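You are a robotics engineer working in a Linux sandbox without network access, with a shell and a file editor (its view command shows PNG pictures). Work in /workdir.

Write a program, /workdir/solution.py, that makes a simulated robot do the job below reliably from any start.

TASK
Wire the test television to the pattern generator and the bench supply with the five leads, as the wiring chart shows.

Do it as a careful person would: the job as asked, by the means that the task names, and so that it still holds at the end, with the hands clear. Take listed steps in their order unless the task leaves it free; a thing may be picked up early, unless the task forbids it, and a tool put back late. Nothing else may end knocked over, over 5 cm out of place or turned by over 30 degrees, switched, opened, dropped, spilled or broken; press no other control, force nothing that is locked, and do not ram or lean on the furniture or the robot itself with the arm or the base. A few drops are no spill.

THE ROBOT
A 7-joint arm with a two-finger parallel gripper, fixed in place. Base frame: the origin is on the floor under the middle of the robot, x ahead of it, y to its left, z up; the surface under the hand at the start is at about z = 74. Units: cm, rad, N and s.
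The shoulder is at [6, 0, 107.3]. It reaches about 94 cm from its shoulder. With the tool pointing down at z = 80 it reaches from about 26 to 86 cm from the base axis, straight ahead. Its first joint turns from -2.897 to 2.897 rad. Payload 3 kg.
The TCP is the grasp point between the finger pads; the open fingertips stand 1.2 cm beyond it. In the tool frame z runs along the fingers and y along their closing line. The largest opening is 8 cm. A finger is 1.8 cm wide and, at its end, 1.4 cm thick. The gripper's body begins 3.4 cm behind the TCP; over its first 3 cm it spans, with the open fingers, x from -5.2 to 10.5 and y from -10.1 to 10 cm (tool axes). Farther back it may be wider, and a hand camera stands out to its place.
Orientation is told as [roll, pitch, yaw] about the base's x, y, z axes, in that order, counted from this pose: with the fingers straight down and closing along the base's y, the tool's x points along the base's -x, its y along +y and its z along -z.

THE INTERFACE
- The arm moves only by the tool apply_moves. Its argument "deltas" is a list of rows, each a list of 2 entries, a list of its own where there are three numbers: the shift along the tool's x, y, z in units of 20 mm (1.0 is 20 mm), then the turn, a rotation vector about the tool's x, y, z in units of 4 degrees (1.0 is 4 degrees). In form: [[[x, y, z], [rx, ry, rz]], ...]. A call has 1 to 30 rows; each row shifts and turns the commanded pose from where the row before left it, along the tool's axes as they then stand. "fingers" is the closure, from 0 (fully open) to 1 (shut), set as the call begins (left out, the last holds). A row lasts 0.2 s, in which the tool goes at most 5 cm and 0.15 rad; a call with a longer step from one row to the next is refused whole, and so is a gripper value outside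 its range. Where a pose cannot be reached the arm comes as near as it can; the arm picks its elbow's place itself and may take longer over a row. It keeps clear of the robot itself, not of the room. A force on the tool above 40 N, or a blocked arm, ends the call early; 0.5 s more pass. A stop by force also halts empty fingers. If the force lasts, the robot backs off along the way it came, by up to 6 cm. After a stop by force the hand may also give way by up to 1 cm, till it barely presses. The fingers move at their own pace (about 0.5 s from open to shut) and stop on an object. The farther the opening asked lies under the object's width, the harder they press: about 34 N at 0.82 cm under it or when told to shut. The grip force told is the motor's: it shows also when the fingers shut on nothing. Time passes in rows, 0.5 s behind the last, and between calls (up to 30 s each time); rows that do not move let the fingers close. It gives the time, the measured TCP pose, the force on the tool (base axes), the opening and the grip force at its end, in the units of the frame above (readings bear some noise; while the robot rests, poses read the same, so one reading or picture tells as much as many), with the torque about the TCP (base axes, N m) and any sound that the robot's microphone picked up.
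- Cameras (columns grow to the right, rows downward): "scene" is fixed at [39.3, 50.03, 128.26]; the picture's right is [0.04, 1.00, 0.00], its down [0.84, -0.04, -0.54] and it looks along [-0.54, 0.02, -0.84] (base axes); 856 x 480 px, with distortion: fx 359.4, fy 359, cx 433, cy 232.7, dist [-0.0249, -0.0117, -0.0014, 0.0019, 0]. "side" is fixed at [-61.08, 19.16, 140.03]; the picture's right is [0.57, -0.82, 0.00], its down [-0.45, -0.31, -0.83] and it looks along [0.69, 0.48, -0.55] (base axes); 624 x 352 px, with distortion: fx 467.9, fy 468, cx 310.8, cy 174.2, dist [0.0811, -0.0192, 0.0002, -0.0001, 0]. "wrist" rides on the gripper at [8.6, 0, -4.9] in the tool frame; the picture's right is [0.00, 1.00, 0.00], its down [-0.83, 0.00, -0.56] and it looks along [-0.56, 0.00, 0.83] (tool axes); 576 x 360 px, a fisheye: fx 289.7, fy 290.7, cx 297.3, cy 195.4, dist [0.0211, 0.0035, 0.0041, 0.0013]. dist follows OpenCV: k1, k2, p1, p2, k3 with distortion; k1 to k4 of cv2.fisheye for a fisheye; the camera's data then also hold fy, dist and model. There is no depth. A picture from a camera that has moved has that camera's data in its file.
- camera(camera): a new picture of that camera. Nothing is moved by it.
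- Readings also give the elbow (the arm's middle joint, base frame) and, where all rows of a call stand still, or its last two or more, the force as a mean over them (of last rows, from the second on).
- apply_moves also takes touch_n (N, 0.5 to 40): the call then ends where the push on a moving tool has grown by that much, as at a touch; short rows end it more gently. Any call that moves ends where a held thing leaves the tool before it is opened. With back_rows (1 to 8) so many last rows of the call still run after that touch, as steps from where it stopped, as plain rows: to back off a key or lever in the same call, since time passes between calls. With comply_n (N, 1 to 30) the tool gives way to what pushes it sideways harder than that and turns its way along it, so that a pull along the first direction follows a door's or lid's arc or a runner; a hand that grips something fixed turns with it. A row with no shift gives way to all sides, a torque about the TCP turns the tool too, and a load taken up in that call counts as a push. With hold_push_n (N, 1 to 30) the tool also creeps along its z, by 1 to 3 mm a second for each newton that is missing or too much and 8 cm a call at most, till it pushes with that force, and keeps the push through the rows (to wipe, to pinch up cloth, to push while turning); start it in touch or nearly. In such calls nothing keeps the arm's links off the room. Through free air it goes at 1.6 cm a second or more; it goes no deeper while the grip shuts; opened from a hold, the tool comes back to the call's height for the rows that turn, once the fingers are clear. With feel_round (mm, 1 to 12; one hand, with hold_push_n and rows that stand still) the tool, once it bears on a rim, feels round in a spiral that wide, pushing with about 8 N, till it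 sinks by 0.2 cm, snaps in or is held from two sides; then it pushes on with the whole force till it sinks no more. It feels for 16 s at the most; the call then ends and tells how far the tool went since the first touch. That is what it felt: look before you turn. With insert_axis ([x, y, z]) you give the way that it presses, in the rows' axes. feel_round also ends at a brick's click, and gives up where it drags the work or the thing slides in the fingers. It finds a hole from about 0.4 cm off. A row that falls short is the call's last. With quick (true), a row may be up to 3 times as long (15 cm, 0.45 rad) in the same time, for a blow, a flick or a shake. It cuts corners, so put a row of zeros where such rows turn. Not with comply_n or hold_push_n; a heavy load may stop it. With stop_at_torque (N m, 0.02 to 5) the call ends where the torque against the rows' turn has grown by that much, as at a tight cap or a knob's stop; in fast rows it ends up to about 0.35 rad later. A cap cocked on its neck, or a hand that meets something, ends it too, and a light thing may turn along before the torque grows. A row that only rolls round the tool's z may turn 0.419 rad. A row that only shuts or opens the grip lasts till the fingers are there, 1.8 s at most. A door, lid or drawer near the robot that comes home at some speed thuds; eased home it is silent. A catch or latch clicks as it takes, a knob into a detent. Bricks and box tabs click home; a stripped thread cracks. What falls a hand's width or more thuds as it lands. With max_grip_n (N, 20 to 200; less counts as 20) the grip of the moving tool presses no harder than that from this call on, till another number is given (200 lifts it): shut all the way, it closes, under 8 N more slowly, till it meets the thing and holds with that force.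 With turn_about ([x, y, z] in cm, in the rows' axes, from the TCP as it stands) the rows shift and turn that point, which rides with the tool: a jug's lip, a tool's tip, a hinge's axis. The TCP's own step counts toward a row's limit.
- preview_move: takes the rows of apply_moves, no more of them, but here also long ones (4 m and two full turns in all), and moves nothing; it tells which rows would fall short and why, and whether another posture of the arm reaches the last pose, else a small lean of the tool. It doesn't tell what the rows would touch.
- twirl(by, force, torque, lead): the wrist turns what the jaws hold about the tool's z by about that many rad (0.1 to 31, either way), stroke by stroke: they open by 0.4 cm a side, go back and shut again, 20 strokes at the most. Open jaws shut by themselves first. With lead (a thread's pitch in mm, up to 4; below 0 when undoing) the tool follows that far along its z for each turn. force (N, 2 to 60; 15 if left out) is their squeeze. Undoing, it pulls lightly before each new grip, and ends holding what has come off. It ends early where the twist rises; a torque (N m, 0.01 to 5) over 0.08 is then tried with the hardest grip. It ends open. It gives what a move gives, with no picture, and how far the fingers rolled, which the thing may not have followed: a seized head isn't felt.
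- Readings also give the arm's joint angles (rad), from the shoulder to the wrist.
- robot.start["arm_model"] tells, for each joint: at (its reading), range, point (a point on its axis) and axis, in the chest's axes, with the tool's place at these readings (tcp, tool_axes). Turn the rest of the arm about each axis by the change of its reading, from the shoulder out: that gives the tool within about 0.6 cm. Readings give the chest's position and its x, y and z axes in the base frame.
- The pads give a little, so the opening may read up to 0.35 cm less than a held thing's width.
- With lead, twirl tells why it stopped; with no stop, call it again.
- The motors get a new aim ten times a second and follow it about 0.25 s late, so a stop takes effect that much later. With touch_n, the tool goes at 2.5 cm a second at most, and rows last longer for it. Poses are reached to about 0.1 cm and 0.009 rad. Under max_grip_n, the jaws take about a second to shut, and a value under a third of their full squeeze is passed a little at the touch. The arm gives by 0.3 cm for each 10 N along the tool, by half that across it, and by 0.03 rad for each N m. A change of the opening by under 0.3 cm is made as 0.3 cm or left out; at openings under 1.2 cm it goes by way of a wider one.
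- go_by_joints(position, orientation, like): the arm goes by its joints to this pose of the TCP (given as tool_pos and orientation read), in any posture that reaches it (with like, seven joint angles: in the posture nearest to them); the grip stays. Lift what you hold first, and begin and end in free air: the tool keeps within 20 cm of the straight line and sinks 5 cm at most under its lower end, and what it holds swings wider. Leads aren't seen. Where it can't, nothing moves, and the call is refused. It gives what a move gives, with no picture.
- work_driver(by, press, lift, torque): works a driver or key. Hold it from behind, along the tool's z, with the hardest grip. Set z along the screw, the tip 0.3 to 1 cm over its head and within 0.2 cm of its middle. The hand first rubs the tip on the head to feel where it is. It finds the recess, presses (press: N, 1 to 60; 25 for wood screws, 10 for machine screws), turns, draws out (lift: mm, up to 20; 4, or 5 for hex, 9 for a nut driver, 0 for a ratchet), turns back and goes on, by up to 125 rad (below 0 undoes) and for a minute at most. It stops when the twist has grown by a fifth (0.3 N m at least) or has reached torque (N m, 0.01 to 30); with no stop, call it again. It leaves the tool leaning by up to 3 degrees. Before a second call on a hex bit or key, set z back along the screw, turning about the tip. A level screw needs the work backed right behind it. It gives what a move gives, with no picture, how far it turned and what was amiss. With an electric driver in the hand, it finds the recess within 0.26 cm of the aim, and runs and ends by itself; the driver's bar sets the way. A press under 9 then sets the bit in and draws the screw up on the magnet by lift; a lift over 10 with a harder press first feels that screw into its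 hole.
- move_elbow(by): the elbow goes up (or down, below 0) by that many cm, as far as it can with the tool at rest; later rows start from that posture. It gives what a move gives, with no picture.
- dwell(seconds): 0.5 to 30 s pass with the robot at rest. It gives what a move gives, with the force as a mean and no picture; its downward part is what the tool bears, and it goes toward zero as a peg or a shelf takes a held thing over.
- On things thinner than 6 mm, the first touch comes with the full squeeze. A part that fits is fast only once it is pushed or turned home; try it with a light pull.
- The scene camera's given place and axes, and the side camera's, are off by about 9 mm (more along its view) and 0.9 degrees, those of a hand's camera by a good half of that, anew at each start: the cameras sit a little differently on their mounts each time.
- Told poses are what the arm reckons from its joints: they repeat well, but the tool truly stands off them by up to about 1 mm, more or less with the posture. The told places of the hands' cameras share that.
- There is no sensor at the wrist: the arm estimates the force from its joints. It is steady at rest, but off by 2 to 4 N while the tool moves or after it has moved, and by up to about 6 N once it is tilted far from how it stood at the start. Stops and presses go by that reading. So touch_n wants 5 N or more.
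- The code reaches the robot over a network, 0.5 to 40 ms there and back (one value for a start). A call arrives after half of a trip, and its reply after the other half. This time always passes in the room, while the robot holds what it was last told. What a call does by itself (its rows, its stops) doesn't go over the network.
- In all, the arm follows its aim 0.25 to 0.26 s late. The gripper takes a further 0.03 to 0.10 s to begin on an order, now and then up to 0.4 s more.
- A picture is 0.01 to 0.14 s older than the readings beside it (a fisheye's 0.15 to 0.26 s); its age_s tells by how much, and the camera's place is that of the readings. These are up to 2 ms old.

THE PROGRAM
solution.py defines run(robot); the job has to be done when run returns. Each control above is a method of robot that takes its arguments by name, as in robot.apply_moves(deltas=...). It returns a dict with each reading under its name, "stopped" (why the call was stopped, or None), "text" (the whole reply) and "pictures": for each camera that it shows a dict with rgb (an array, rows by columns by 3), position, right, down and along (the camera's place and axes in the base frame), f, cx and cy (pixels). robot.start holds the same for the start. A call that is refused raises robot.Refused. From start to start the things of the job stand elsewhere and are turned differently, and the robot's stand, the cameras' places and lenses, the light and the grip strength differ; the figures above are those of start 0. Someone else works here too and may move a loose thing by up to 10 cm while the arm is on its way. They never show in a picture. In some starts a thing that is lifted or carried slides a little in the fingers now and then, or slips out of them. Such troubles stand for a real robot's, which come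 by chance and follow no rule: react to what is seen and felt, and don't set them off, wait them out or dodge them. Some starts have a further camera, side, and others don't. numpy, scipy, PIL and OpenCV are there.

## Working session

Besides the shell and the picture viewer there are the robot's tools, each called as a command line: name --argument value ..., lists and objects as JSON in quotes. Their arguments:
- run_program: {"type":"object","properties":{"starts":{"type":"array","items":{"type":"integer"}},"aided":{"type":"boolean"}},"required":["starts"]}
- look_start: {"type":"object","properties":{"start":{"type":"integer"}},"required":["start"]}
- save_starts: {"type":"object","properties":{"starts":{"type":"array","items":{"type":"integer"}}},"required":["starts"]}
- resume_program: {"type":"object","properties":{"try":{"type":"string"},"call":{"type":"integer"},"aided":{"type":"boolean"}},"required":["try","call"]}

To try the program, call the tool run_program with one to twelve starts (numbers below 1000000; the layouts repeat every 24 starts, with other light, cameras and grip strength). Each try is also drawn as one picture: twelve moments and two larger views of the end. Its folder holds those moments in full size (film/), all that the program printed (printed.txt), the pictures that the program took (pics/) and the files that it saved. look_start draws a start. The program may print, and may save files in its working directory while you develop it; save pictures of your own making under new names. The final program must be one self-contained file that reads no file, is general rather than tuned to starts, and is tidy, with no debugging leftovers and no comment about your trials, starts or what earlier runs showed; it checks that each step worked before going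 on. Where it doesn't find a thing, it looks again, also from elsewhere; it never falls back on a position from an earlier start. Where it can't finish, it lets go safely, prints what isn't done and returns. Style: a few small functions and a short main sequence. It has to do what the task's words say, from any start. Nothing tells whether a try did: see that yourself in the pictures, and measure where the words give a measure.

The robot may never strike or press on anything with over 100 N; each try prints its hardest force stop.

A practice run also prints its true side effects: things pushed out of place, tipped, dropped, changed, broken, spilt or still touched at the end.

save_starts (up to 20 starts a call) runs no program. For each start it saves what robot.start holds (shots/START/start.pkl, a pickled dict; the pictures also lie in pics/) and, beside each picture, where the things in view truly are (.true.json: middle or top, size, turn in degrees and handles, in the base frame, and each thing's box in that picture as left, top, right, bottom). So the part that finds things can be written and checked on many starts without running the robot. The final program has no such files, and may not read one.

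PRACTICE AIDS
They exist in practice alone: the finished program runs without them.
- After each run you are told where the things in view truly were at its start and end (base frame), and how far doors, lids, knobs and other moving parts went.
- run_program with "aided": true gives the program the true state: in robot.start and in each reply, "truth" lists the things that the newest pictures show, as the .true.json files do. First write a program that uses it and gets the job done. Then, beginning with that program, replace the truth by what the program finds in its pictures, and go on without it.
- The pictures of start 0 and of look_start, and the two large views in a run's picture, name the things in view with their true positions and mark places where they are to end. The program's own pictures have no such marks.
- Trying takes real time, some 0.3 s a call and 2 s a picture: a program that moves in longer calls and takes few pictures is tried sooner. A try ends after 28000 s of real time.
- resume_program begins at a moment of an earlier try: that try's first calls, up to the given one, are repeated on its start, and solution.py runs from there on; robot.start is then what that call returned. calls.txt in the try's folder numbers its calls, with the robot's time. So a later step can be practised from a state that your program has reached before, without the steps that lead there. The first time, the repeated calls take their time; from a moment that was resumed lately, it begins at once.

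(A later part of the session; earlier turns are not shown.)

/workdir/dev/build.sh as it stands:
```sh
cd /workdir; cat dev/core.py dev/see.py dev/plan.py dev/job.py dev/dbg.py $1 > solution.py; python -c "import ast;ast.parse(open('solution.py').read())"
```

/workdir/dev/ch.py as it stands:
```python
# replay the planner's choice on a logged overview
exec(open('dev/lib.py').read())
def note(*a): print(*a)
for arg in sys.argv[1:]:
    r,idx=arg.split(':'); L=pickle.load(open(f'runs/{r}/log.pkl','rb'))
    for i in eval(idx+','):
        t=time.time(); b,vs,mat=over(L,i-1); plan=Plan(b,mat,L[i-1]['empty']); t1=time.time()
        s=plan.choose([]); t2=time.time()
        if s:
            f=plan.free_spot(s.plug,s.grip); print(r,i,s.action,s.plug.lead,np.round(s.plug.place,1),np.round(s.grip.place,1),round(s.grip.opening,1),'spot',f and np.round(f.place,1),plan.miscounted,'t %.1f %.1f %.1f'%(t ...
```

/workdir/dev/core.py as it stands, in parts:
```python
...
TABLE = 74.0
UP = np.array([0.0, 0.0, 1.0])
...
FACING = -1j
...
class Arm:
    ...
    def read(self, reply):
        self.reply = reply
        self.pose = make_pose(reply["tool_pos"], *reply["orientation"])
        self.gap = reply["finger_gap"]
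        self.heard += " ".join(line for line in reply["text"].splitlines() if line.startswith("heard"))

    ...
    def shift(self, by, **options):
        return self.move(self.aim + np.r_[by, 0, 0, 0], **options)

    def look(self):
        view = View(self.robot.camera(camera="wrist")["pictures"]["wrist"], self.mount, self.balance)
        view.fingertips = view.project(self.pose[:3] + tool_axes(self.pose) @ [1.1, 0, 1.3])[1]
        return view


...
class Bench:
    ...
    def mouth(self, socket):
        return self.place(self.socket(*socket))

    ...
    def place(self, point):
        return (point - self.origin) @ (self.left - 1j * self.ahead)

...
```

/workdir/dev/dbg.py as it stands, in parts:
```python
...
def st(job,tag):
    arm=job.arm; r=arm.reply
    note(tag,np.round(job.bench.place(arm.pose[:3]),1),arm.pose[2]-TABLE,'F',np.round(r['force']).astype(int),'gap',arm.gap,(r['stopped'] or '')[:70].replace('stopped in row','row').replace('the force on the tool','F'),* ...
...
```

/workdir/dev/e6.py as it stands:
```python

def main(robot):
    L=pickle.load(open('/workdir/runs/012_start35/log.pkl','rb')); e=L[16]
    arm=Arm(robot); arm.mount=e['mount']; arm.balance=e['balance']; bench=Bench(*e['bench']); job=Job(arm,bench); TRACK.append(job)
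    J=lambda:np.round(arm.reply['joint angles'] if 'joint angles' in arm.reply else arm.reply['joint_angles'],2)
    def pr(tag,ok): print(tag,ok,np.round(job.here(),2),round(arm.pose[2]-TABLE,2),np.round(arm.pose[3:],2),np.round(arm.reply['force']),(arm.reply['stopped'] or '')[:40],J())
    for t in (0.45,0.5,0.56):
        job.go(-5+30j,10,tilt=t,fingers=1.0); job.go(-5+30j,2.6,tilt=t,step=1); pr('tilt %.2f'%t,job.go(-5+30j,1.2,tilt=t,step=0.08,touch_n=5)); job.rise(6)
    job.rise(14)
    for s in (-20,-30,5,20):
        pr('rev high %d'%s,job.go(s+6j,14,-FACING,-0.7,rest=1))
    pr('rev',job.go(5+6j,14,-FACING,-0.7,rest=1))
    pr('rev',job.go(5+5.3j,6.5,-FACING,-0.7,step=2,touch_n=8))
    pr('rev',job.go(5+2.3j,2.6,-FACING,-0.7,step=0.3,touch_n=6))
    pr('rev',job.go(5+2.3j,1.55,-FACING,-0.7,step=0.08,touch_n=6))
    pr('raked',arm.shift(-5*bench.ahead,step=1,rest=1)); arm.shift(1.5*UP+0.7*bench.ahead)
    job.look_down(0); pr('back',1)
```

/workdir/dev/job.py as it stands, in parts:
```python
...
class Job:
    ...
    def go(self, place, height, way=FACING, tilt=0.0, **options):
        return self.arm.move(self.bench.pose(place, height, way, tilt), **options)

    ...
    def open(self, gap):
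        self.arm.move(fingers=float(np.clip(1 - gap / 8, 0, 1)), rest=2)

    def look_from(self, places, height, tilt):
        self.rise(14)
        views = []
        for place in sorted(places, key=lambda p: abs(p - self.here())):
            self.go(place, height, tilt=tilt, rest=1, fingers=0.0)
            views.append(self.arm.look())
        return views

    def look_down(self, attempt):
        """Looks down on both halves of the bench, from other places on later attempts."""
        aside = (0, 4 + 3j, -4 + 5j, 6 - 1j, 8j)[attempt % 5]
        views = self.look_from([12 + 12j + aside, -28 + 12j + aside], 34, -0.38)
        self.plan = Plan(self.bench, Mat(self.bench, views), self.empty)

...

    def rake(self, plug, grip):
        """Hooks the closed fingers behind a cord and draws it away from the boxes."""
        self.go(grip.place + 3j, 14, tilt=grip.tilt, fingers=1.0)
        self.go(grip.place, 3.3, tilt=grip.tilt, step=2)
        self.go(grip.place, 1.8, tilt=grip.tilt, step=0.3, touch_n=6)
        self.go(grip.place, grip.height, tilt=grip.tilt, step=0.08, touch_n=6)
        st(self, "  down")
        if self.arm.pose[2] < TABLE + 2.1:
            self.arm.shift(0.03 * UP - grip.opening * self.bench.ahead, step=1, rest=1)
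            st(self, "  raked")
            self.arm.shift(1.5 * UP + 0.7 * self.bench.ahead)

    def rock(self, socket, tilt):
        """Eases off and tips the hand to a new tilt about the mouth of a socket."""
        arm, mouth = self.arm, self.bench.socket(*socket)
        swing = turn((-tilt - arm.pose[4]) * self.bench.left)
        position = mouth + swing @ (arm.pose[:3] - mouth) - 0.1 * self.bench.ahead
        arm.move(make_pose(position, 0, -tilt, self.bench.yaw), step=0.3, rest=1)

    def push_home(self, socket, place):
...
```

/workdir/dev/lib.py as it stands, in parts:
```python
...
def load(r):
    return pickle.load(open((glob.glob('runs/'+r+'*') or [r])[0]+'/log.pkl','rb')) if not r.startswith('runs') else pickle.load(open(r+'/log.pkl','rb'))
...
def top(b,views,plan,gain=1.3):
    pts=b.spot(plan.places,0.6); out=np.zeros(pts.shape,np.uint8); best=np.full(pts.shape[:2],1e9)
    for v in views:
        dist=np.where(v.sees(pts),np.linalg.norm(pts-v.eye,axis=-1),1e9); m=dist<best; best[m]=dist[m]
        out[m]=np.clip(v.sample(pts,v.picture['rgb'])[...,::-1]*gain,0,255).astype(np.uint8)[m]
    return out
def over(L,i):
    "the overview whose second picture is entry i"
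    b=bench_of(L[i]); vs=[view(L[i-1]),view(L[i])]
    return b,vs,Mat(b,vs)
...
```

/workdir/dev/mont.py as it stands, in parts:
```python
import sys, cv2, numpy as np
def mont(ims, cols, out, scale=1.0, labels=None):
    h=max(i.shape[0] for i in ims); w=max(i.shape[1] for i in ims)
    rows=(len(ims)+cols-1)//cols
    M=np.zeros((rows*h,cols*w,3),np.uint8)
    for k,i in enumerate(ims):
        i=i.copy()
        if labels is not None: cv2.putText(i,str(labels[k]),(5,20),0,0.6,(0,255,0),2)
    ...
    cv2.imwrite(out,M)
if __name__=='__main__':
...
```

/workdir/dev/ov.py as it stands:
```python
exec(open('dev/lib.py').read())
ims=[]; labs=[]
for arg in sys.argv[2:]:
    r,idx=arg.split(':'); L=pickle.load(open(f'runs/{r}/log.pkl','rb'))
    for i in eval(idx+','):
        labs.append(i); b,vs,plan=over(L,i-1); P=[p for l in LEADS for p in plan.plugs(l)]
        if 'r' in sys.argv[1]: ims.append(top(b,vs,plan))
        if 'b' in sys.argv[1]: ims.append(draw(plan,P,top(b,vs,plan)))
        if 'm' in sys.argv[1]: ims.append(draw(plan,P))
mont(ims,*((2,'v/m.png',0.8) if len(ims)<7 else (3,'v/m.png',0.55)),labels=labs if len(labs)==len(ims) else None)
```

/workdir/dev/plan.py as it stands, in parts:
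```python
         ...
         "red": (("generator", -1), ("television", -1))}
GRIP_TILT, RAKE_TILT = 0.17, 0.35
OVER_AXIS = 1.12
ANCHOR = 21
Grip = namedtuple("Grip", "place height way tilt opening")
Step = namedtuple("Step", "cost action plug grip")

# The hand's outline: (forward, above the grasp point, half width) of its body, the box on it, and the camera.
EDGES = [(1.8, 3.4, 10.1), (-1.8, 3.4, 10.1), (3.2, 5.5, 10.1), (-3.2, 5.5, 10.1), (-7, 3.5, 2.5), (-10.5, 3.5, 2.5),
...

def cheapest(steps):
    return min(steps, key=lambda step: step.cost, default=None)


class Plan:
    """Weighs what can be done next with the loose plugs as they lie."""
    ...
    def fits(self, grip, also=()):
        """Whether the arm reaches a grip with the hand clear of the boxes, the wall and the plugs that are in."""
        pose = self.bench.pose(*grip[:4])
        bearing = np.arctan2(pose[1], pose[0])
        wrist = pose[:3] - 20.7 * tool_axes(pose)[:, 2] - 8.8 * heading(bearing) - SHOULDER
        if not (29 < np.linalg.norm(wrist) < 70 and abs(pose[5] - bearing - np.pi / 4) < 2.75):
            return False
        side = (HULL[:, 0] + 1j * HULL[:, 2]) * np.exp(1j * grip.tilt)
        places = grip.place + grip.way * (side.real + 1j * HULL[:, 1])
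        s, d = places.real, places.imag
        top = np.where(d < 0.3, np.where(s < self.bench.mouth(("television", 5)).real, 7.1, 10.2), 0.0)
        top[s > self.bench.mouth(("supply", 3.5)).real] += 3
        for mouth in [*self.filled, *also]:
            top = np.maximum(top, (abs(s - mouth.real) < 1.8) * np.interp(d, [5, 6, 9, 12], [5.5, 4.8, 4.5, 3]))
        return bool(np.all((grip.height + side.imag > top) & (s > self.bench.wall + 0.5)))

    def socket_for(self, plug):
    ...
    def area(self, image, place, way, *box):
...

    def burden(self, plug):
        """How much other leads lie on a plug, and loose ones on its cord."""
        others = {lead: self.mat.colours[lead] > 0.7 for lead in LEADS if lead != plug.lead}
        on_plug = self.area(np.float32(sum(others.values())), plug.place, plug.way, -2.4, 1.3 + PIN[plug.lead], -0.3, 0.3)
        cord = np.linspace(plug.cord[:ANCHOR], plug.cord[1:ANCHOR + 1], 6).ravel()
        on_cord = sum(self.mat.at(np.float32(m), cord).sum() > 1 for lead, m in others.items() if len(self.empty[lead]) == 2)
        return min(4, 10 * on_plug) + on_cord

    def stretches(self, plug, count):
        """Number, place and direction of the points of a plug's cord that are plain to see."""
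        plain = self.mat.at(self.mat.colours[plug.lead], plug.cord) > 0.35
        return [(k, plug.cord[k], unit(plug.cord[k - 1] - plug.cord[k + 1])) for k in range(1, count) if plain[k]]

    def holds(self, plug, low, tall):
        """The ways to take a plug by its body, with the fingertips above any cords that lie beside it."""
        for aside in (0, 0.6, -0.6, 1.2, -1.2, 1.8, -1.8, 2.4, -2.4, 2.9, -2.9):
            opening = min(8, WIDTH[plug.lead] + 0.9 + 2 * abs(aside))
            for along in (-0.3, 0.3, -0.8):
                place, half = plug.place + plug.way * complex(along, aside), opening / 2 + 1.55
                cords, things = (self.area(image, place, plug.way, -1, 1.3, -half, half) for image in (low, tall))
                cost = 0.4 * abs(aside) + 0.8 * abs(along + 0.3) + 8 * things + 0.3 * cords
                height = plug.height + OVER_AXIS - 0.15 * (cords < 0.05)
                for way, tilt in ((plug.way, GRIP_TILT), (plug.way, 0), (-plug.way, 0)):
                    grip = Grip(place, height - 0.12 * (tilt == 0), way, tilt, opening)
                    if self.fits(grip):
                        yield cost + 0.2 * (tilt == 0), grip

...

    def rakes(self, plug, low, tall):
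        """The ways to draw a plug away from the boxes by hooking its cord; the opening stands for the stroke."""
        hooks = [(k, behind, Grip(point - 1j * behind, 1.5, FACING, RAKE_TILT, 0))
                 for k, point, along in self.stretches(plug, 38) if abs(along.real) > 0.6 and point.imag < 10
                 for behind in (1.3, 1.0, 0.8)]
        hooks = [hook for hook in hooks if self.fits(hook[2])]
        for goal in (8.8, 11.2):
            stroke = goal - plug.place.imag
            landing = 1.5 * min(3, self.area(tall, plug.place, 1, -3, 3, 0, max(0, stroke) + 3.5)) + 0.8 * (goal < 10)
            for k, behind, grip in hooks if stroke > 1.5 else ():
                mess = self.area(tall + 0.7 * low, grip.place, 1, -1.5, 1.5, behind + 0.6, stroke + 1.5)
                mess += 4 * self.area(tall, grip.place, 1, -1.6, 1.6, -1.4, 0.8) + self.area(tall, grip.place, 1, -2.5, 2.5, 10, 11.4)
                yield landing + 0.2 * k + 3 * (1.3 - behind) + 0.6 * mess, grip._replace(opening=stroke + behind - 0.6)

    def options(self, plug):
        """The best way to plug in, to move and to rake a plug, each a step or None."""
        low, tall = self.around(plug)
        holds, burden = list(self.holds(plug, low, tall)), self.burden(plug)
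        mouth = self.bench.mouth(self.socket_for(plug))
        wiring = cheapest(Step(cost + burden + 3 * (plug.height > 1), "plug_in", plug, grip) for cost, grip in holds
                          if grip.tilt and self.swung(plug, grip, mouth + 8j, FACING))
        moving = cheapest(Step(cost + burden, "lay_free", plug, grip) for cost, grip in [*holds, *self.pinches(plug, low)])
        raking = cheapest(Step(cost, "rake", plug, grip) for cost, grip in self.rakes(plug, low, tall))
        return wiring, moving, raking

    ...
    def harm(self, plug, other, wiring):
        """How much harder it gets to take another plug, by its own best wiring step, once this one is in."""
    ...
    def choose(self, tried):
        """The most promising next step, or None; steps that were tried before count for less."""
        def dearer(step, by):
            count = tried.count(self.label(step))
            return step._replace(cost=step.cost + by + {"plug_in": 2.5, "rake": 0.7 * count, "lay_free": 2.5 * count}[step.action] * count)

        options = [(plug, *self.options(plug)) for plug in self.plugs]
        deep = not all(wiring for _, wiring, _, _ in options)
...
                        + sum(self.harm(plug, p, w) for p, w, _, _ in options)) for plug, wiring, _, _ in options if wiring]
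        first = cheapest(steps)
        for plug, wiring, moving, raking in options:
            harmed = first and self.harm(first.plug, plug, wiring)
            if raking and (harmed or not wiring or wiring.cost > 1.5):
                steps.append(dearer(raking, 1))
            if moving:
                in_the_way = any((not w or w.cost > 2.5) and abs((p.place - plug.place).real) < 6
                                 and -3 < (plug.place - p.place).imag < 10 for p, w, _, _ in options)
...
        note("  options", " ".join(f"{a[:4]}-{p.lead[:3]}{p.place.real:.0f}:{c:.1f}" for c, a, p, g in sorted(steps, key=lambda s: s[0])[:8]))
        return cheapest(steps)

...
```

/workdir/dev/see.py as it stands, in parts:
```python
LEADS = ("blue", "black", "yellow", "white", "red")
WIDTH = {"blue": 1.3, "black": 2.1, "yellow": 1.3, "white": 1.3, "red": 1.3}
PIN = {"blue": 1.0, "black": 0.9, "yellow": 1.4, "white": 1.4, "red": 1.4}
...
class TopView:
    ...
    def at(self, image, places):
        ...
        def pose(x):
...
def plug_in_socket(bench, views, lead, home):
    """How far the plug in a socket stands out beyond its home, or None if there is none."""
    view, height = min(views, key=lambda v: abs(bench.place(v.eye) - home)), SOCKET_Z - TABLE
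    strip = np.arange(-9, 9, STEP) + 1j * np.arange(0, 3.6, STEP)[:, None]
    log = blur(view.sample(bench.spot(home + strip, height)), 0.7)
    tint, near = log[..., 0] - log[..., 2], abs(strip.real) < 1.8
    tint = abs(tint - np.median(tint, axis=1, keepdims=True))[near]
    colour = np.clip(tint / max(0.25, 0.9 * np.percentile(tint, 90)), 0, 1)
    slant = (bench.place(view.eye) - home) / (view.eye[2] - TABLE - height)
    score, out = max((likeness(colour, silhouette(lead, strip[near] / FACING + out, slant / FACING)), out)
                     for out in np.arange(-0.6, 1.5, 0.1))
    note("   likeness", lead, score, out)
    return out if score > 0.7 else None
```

```bash
cd /workdir
python - <<'E'
s=open('dev/plan.py').read()
s=s.replace('''GRIP_TILT, RAKE_TILT = 0.17, 0.35
''','''GRIP_TILT = 0.17
''')
a=s.index('# The hand'); b=s.index('def cheapest')
s=s[:a]+'''# The hand's outline: (forward, above the grasp point, half width) of its body, camera, fingertips and front box.
EDGES = [(1.8, 3.4, 10.1), (-1.8, 3.4, 10.1), (3.2, 5.5, 10.1), (-3.2, 5.5, 10.1), (-7.7, 5.2, 2), (-9.7, 4, 2),
         (0.9, -1.1, 1.4), (-0.9, -1.1, 1.4), *((forward, 4.43, 2.2) for forward in np.linspace(3.4, 5.2, 10))]
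HULL = np.array([(forward, y, above) for forward, above, half in EDGES for y in np.linspace(-half, half, int(half) + 3)])

# How the hand rakes: (way, tilt, height, how far its lowest edge trails, where its back comes low, extra cost).
RAKES = ((FACING, 0.35, 1.5, 0.43, 10.5, 0), (-FACING, -0.7, 1.54, -0.09, 6.8, 2.5))


'''+s[b:]
s=s.replace("np.where(d < 0.3,","np.where(d < 0.25,")
s=s.replace("top = np.maximum(top, (abs(s - mouth.real) < 1.8) * np.interp(d, [5, 6, 9, 12], [5.5, 4.8, 4.5, 3]))",
 "top = np.maximum(top, (abs(s - mouth.real) < 1.8) * np.interp(d, [5, 6, 9, 12], [5.5, 4.8, 4.5, 0]))")
s=s.replace('''        top[s > self.bench.mouth(("supply", 3.5)).real] += 3
''','''        top[s > self.bench.mouth(("supply", 3.8)).real] += 3
''')
a=s.index('    def burden('); b=s.index('    def stretches(')
s=s[:a]+'''    def drag(self, plug, other):
        """How much another loose plug would be dragged along because its cord lies on this plug or its cord."""
        points = np.r_[plug.place + np.array([1, 0, -1, -2]) * plug.way, plug.cord[:ANCHOR]]
        path = np.linspace(points[:-1], points[1:], 6, endpoint=False).T.ravel()
        under = (self.mat.at(self.mat.colours[other.lead], path) > 0.7) & (abs(path - other.place) < 22)
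        return 8 * (1 - under.argmax() / len(path)) if other.lead != plug.lead and under.sum() > 1 else 0

    def burden(self, plug):
        """How much other leads lie on a plug and its cord."""
        others = np.float32(sum(self.mat.colours[lead] > 0.7 for lead in LEADS if lead != plug.lead))
        on_plug = self.area(others, plug.place, plug.way, -2.4, 1.3 + PIN[plug.lead], -0.3, 0.3)
        return min(4, 10 * on_plug) + sum(self.drag(plug, other) for other in self.plugs)

'''+s[b:]
a=s.index('    def rakes('); b=s.index('    def options(')
s=s[:a]+'''    def hooks(self, plug):
        """Where the shut fingers can come down behind a cord or its plug, each with a cost and the room left."""
        edges = [(0.2 * k, point) for k, point, along in self.stretches(plug, 38) if abs(along.real) > 0.6 and point.imag < 12]
        edges += [(1.5, plug.place - 0.4 * plug.way - 0.5j * (WIDTH[plug.lead] - 0.8))] * (abs(plug.way.real) > 0.6)
        for cost, point in edges:
            for way, tilt, height, trail, back, extra in RAKES:
                grips = [(behind, Grip(point - 1j * (behind + trail), height, way, tilt, 0)) for behind in (0.85, 0.6, 0.37)]
                behind, grip = next((pair for pair in grips if self.fits(pair[1])), (0, None))
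                if grip:
                    yield cost + extra + 3 * (0.85 - behind), grip, (point - grip.place).imag, back
                if behind > 0.8:
                    break

    def rakes(self, plug, low, tall):
        """The ways to draw a plug away from the boxes with hooked fingers; the opening stands for the stroke."""
        for cost, grip, room, back in self.hooks(plug) if plug.place.imag < 9.7 else ():
            cost += 2.4 * self.area(tall, grip.place, 1, -1.6, 1.6, -1.4, 0.8)
            cost += 0.6 * self.area(tall, grip.place, 1, -2.2, 2.2, back - 0.7, back + 0.7)
            for stroke in {max(1.5, goal - plug.place.imag) for goal in (8.8, 11.2)}:
                landing = 1.5 * min(3, self.area(tall, plug.place, 1, -3, 3, 0, stroke + 3.5)) + 0.8 * (plug.place.imag + stroke < 11)
                mess = 0.6 * self.area(tall + 0.7 * low, grip.place, 1, -1.5, 1.5, room + 0.6, stroke + 1.5)
                yield cost + landing + mess, grip._replace(opening=stroke + room - 0.6)

'''+s[b:]
a=s.index('        options = [(plug, *self'); b=s.index('        note("  options"')
s=s[:a]+'''        options = [(plug, *self.options(plug)) for plug in self.plugs]
        deep = any(not wiring and (moving or raking) for _, wiring, moving, raking in options)
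        cramped = [plug for plug, wiring, moving, raking in options if (wiring or raking or moving or NO_STEP).cost > 2.5]
        steps = [dearer(wiring, 25 * deep + 0.03 * abs(self.bench.mouth(self.socket_for(plug)) + 10)
                        + sum(self.harm(plug, p, w) for p, w, _, _ in options)) for plug, wiring, _, _ in options if wiring]
        first = cheapest(steps)
        for plug, wiring, moving, raking in options:
            harmed = first and self.harm(first.plug, plug, wiring)
            if raking and (harmed or not wiring or wiring.cost > 1.5):
                steps.append(dearer(raking, 1))
            if moving:
                in_the_way = not wiring or any(self.drag(p, plug) or abs((p.place - plug.place).real) < 6
                                               and -3 < (plug.place - p.place).imag < 10 for p in cramped)
                steps.append(dearer(moving, 4 if in_the_way else 7 if harmed else 45))
'''+s[b:]
s=s.replace('''Step = namedtuple("Step", "cost action plug grip")
''','''Step = namedtuple("Step", "cost action plug grip")
NO_STEP = Step(0, None, None, None)
''')
open('dev/plan.py','w').write(s)

s=open('dev/see.py').read()
s=s.replace("return out if score > 0.7 else None","return out if score > 0.5 else None")
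open('dev/see.py','w').write(s)

s=open('dev/job.py').read()
a=s.index('    def rake('); b=s.index('    def rock(')
s=s[:a]+'''    def rake(self, plug, grip):
        """Hooks the shut fingers behind a cord and draws it away from the boxes."""
        arm, (place, height, way, tilt, stroke) = self.arm, grip
        if not self.go(place + 4j, 14, way, tilt, fingers=1.0, rest=1):
            return
        self.go(place + 3j, 6.5, way, tilt, step=2)
        self.go(place + 0.4j, 3.3, way, tilt, step=1)
        for above, step in ((1, 0.3), (0.3, 0.3), (0, 0.08)):
            if not self.go(place, height + above, way, tilt, step=step, touch_n=6):
                break
        st(self, "  down")
        if arm.pose[2] < TABLE + 2.5:
            arm.shift(-stroke * self.bench.ahead, step=1, rest=1)
            st(self, "  raked")
            arm.shift(1.5 * UP + 0.7 * self.bench.ahead)
        else:
            arm.shift(2 * UP - 2 * self.bench.ahead)

'''+s[b:]
s=s.replace("-28 + 12j + aside","-26 + 13j + aside")
s=s.replace('''            self.go(place, height, tilt=tilt, rest=1, fingers=0.0)
''','''            self.go(place, height, tilt=tilt, rest=1, fingers=0.0)
            self.arm.straighten_elbow()
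''')
open('dev/job.py','w').write(s)
s=open('dev/core.py').read()
s=s.replace('''    def look(self):''','''    def straighten_elbow(self):
        if abs(self.reply["joint angles"][2]) > 0.6:
            self.read(self.robot.move_elbow(by=10))
            note("  elbow", self.reply["joint angles"], self.reply["stopped"], self.pose - self.aim)

    def look(self):''')
open('dev/core.py','w').write(s)
E
sh dev/build.sh; python dev/ch.py 012_start35:11,17 012_start28:12,16,20,32,36 012_start34:11 012_start25:11 | cut -c1-200
```

```text
Traceback (most recent call last):
  File "/workdir/dev/ch.py", line 8, in <module>
    s=plan.choose([]); t2=time.time()
  File "<string>", line 665, in choose
  File "<string>", line 641, in options
  File "<string>", line 505, in cheapest
  File "<string>", line 641, in <genexpr>
  File "<string>", line 625, in rakes
  File "<string>", line 613, in hooks
TypeError: can't multiply sequence by non-int of type 'numpy.bool'
```

```bash
cd /workdir && python - <<'E'
s=open('dev/plan.py').read()
s=s.replace('''        edges += [(1.5, plug.place - 0.4 * plug.way - 0.5j * (WIDTH[plug.lead] - 0.8))] * (abs(plug.way.real) > 0.6)
''','''        if abs(plug.way.real) > 0.6:
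            edges.append((2.0, plug.place - 0.4 * plug.way - 0.5j * (WIDTH[plug.lead] - 0.8)))
''')
open('dev/plan.py','w').write(s)
E
sh dev/build.sh; python dev/ch.py 012_start35:11,17 012_start28:12,16,20,32,36 012_start34:11 012_start25:11 | cut -c1-200
```

```text
  options rake-bla-26:2.2 rake-bla25:3.3 rake-whi11:4.4 rake-whi-40:10.7 lay_-blu25:45.0 lay_-red18:45.0 lay_-yel27:45.0 lay_-blu-26:45.2
012_start35 11 rake black (-26.4+4.7j) (-22.1+3.4j) 4.8 spot (-37+25.6j) set() t 1.3 0.6 0.1
  options rake-bla-27:2.0 lay_-blu-26:4.0 lay_-blu25:4.0 lay_-red18:4.1 rake-whi10:4.3 rake-whi-40:10.6 lay_-bla24:17.2 plug-blu-26:25.1
012_start35 17 rake black (-26.7+8.7j) (-22.4+7.1j) 2.2 spot (-29.7+19.8j) set() t 1.0 0.5 0.1
  options rake-bla-26:2.2 rake-bla23:2.5 lay_-whi9:4.2 lay_-red24:4.5 lay_-whi-39:5.0 lay_-red-27:6.3 lay_-blu-32:7.6 lay_-blu19:7.6
012_start28 12 rake black (-26.1+4.1j) (-22.3+4.8j) 5.4 spot (-27.3+20.3j) set() t 1.0 0.6 0.1
  options plug-whi9:0.4 plug-red23:0.6 plug-bla-27:2.5 rake-bla23:2.8 plug-blu19:4.1 lay_-whi9:4.1 lay_-red-27:4.2 plug-blu-33:4.3
012_start28 16 plug_in white (9.4+9.8j) (9.1+10j) 2.2 spot (14.7+24.9j) set() t 1.0 0.5 0.1
  options plug-whi10:0.9 rake-bla24:2.6 plug-bla-26:2.8 lay_-red-29:4.0 plug-blu-33:4.2 plug-blu19:4.5 lay_-whi10:4.6 lay_-whi-39:4.7
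012_start28 20 plug_in white (9.8+9.9j) (9.8+10.5j) 3.4 spot (14.5+25.5j) set() t 1.1 0.5 0.1
  options plug-bla-27:0.7 plug-blu19:2.0 rake-bla24:3.0 plug-bla24:3.2 lay_-blu19:5.2 lay_-bla24:6.6 plug-red-29:15.7 plug-yel-28:25.5
012_start28 32 plug_in black (-26.8+10.5j) (-26.5+10.5j) 3.0 spot (-29.8+22.9j) set() t 1.1 0.3 0.1
  options plug-blu19:2.7 plug-bla23:4.6 rake-bla23:4.6 lay_-blu19:5.8 lay_-bla23:7.9 plug-red-29:25.6 plug-yel-27:26.2 lay_-red-29:45.0
012_start28 36 plug_in blue (19.3+12.9j) (19+12.8j) 2.2 spot (18.7+17j) set() t 1.2 0.3 0.1
  options rake-whi11:1.9 rake-whi-40:3.2 lay_-blu25:4.0 lay_-blu-26:5.2 rake-bla-27:7.3 rake-bla24:9.0 plug-yel26:25.8 plug-red17:26.6
012_start34 11 rake white (10.6+8.4j) (6.3+6.9j) 3.5 spot (11.1+21.5j) set() t 0.9 0.7 0.1
  options rake-bla-37:1.2 rake-whi9:1.2 rake-whi-41:6.9 rake-bla14:8.2 plug-blu-26:25.3 lay_-blu25:45.0 lay_-yel19:45.0 lay_-blu-26:45.2
012_start25 11 rake black (-36.9+7.4j) (-32.6+5.8j) 4.5 spot (-37.5+14.1j) set() t 1.1 0.6 0.1
```

```bash
cd /workdir && python dev/ov.py r 012_start28:32,36; python - <<'E'
exec(open('dev/lib.py').read())
L=pickle.load(open('runs/012_start28/log.pkl','rb')); im=cv2.imread('v/m.png')
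row=np.hstack([cv2.resize(L[i]['pic']['rgb'][...,::-1],(im.shape[1]//2,440)) for i in (32,33)])
cv2.imwrite('v/m.png',np.vstack([im[:,:row.shape[1]],row]))
E
```

```text
(no output)
```

View /workdir/v/m.png

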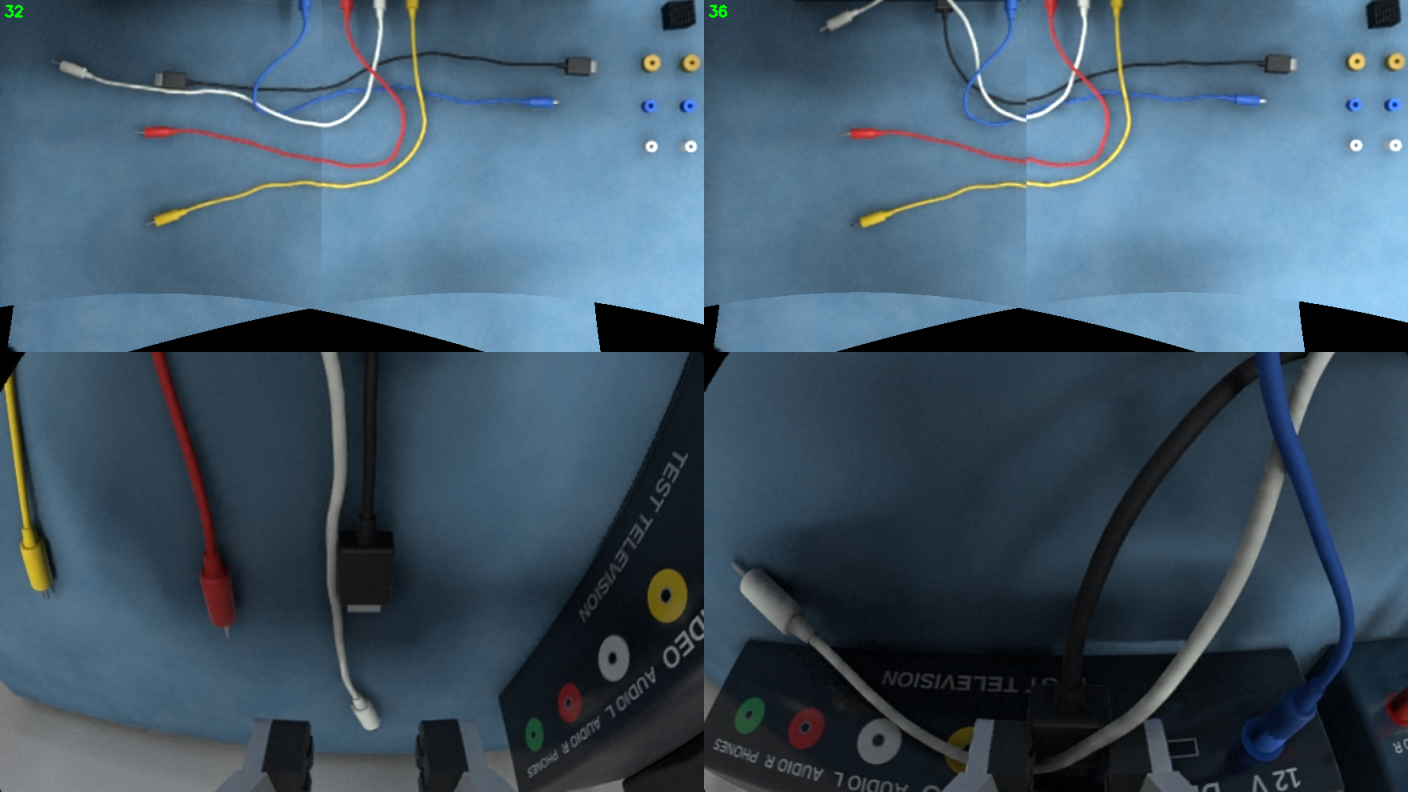

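```bash
cd /workdir && python - <<'E'
s=open('dev/plan.py').read()
a=s.index('    def drag('); b=s.index('    def burden(')
s=s[:a]+'''    def drag(self, plug, other):
        """How much another loose plug would be dragged along because its cord touches this plug or lies on its cord."""
        if other.lead == plug.lead or abs(other.place - plug.place) > 30:
            return 0
        half = WIDTH[plug.lead] / 2 + 0.7
        if self.area(np.float32(self.mat.colours[other.lead] > 0.7), plug.place, plug.way, -2.3, 1.2, -half, half) > 0.15:
            return 7
        path = np.linspace(plug.cord[:ANCHOR], plug.cord[1:ANCHOR + 1], 6, endpoint=False).T.ravel()
        under = (self.mat.at(self.mat.colours[other.lead], path) > 0.7) & (abs(path - other.place) < 22)
        return 7 * (1 - under.argmax() / len(path)) * (under.sum() > 1)

'''+s[b:]
s=s.replace("8 * things + 0.3 * cords","8 * things + 0.7 * cords")
s=s.replace("abs(pose[5] - bearing - np.pi / 4) < 2.75)","abs(pose[5] - bearing - np.pi / 4) < 2.72 + 0.35 * abs(grip.tilt))")
open('dev/plan.py','w').write(s)
E
sh dev/build.sh; python dev/ch.py 012_start28:16,32,36 012_start33:17,21,25 012_start30:15,19 | cut -c1-200
```

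```text
  options plug-red23:0.6 plug-whi9:0.6 rake-bla23:2.8 lay_-red-27:4.2 lay_-whi9:4.3 lay_-red23:4.4 plug-blu19:4.4 lay_-whi-40:4.7
012_start28 16 plug_in red (23.5+22.2j) (23.2+22.2j) 2.2 spot (20.7+23.9j) set() t 1.0 0.5 0.1
  options plug-blu19:2.0 rake-bla24:3.0 plug-bla24:3.2 lay_-red-29:4.0 lay_-whi-39:4.5 lay_-blu19:5.2 lay_-bla24:6.6 plug-bla-27:7.8
012_start28 32 plug_in blue (19+13.1j) (18.7+13.1j) 2.2 spot (18.7+16.9j) set() t 1.2 0.3 0.1
  options plug-blu19:2.7 plug-bla23:4.6 rake-bla23:4.6 lay_-blu19:5.8 lay_-bla23:7.9 plug-red-29:25.6 plug-yel-27:26.2 lay_-red-29:45.0
012_start28 36 plug_in blue (19.3+12.9j) (19+12.8j) 2.2 spot (18.7+17j) set() t 1.2 0.2 0.1
  options plug-blu-34:0.6 plug-red19:0.8 plug-yel27:0.9 plug-yel-24:1.3 lay_-whi-42:4.0 lay_-blu-34:4.5 rake-bla19:5.7 lay_-blu17:5.9
012_start33 17 plug_in blue (-34.3+13.9j) (-34+13.9j) 2.2 spot (-40.6+17j) set() t 0.9 0.6 0.1
  options plug-whi-42:0.5 plug-red19:0.8 plug-yel27:0.8 plug-yel-24:0.9 rake-bla-32:1.8 lay_-whi-42:4.0 lay_-blu20:4.9 rake-bla19:5.7
012_start33 21 plug_in white (-42.2+11.8j) (-41.9+11.8j) 2.2 spot (-40.6+15.9j) set() t 1.8 0.7 0.1
  options plug-yel-24:0.6 plug-bla-32:1.4 plug-red19:1.7 lay_-blu20:4.8 rake-bla19:5.8 plug-whi13:15.2 lay_-whi13:18.9 plug-red-32:25.9
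012_start33 25 plug_in yellow (-23.7+26.8j) (-23.4+26.8j) 2.2 spot (-20.7+27.9j) set() t 1.4 0.5 0.1
  options plug-blu-27:0.1 plug-yel28:0.5 plug-yel-23:1.2 rake-bla-30:1.9 rake-bla20:3.0 lay_-blu-27:4.0 lay_-yel28:4.1 lay_-red-35:4.1
012_start30 15 plug_in blue (-27.4+15.9j) (-27.1+15.9j) 2.2 spot (-30.7+22.9j) set() t 1.1 0.5 0.1
  options plug-yel-23:0.8 plug-yel28:0.8 rake-bla-30:1.8 rake-bla20:1.9 lay_-blu25:4.1 lay_-red-35:4.3 lay_-yel28:4.4 lay_-whi-38:5.0
012_start30 19 plug_in yellow (-22.6+26j) (-22.3+25.9j) 2.2 spot (-21.7+23j) set() t 1.3 0.5 0.1
```

```bash
cd /workdir && python - <<'E'
exec(open('dev/lib.py').read())
L=pickle.load(open('runs/012_start28/log.pkl','rb')); b,vs,mat=over(L,35); plan=Plan(b,mat,L[35]['empty'])
p=[p for p in plan.plugs if p.lead=='white'][0]; print(np.round(p.place,1),np.round(p.way,2),p.height,p.score,np.round(p.cord[:6],1))
for s in (-31,-31.5,-32,-33):
    g=Grip(s+2j,1.54,-FACING,-0.7,0); f=plan.filled; a=plan.fits(g); plan.filled=[]; c=plan.fits(g); plan.filled=f; print(s,a,c)
E
```

```text
(-31.6+2.9j) (-0.9+0.44j) 0.65 0.8452062985859294 [-28.6+1.5j -27.7+1.j  -26.8+0.6j -25.8+0.3j -24.9+0.j  -23.9-0.3j]
-31 False True
-31.5 False True
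-32 True True
-33 True True
```

```bash
cd /workdir && python - <<'E'
s=open('dev/plan.py').read()
s=s.replace('''            edges.append((2.0, plug.place - 0.4 * plug.way - 0.5j * (WIDTH[plug.lead] - 0.8)))
''','''            edges += [(2.5 + along, plug.place + along * plug.way - 0.5j * (WIDTH[plug.lead] - 0.8)) for along in (-0.4, 0.5, 1.4)]
''')
open('dev/plan.py','w').write(s)
E
sh dev/build.sh; python dev/ch.py 012_start28:36 | cut -c1-200
```

```text
  options rake-bla23:4.6 lay_-blu19:5.8 rake-whi-32:6.5 lay_-bla23:7.9 plug-blu19:27.7 plug-bla23:29.6 lay_-red-29:45.0 lay_-yel-27:45.8
012_start28 36 rake black (23.1+8.4j) (18.8+6.9j) 3.5 spot (13.1+19.5j) set() t 1.4 0.3 0.1
```

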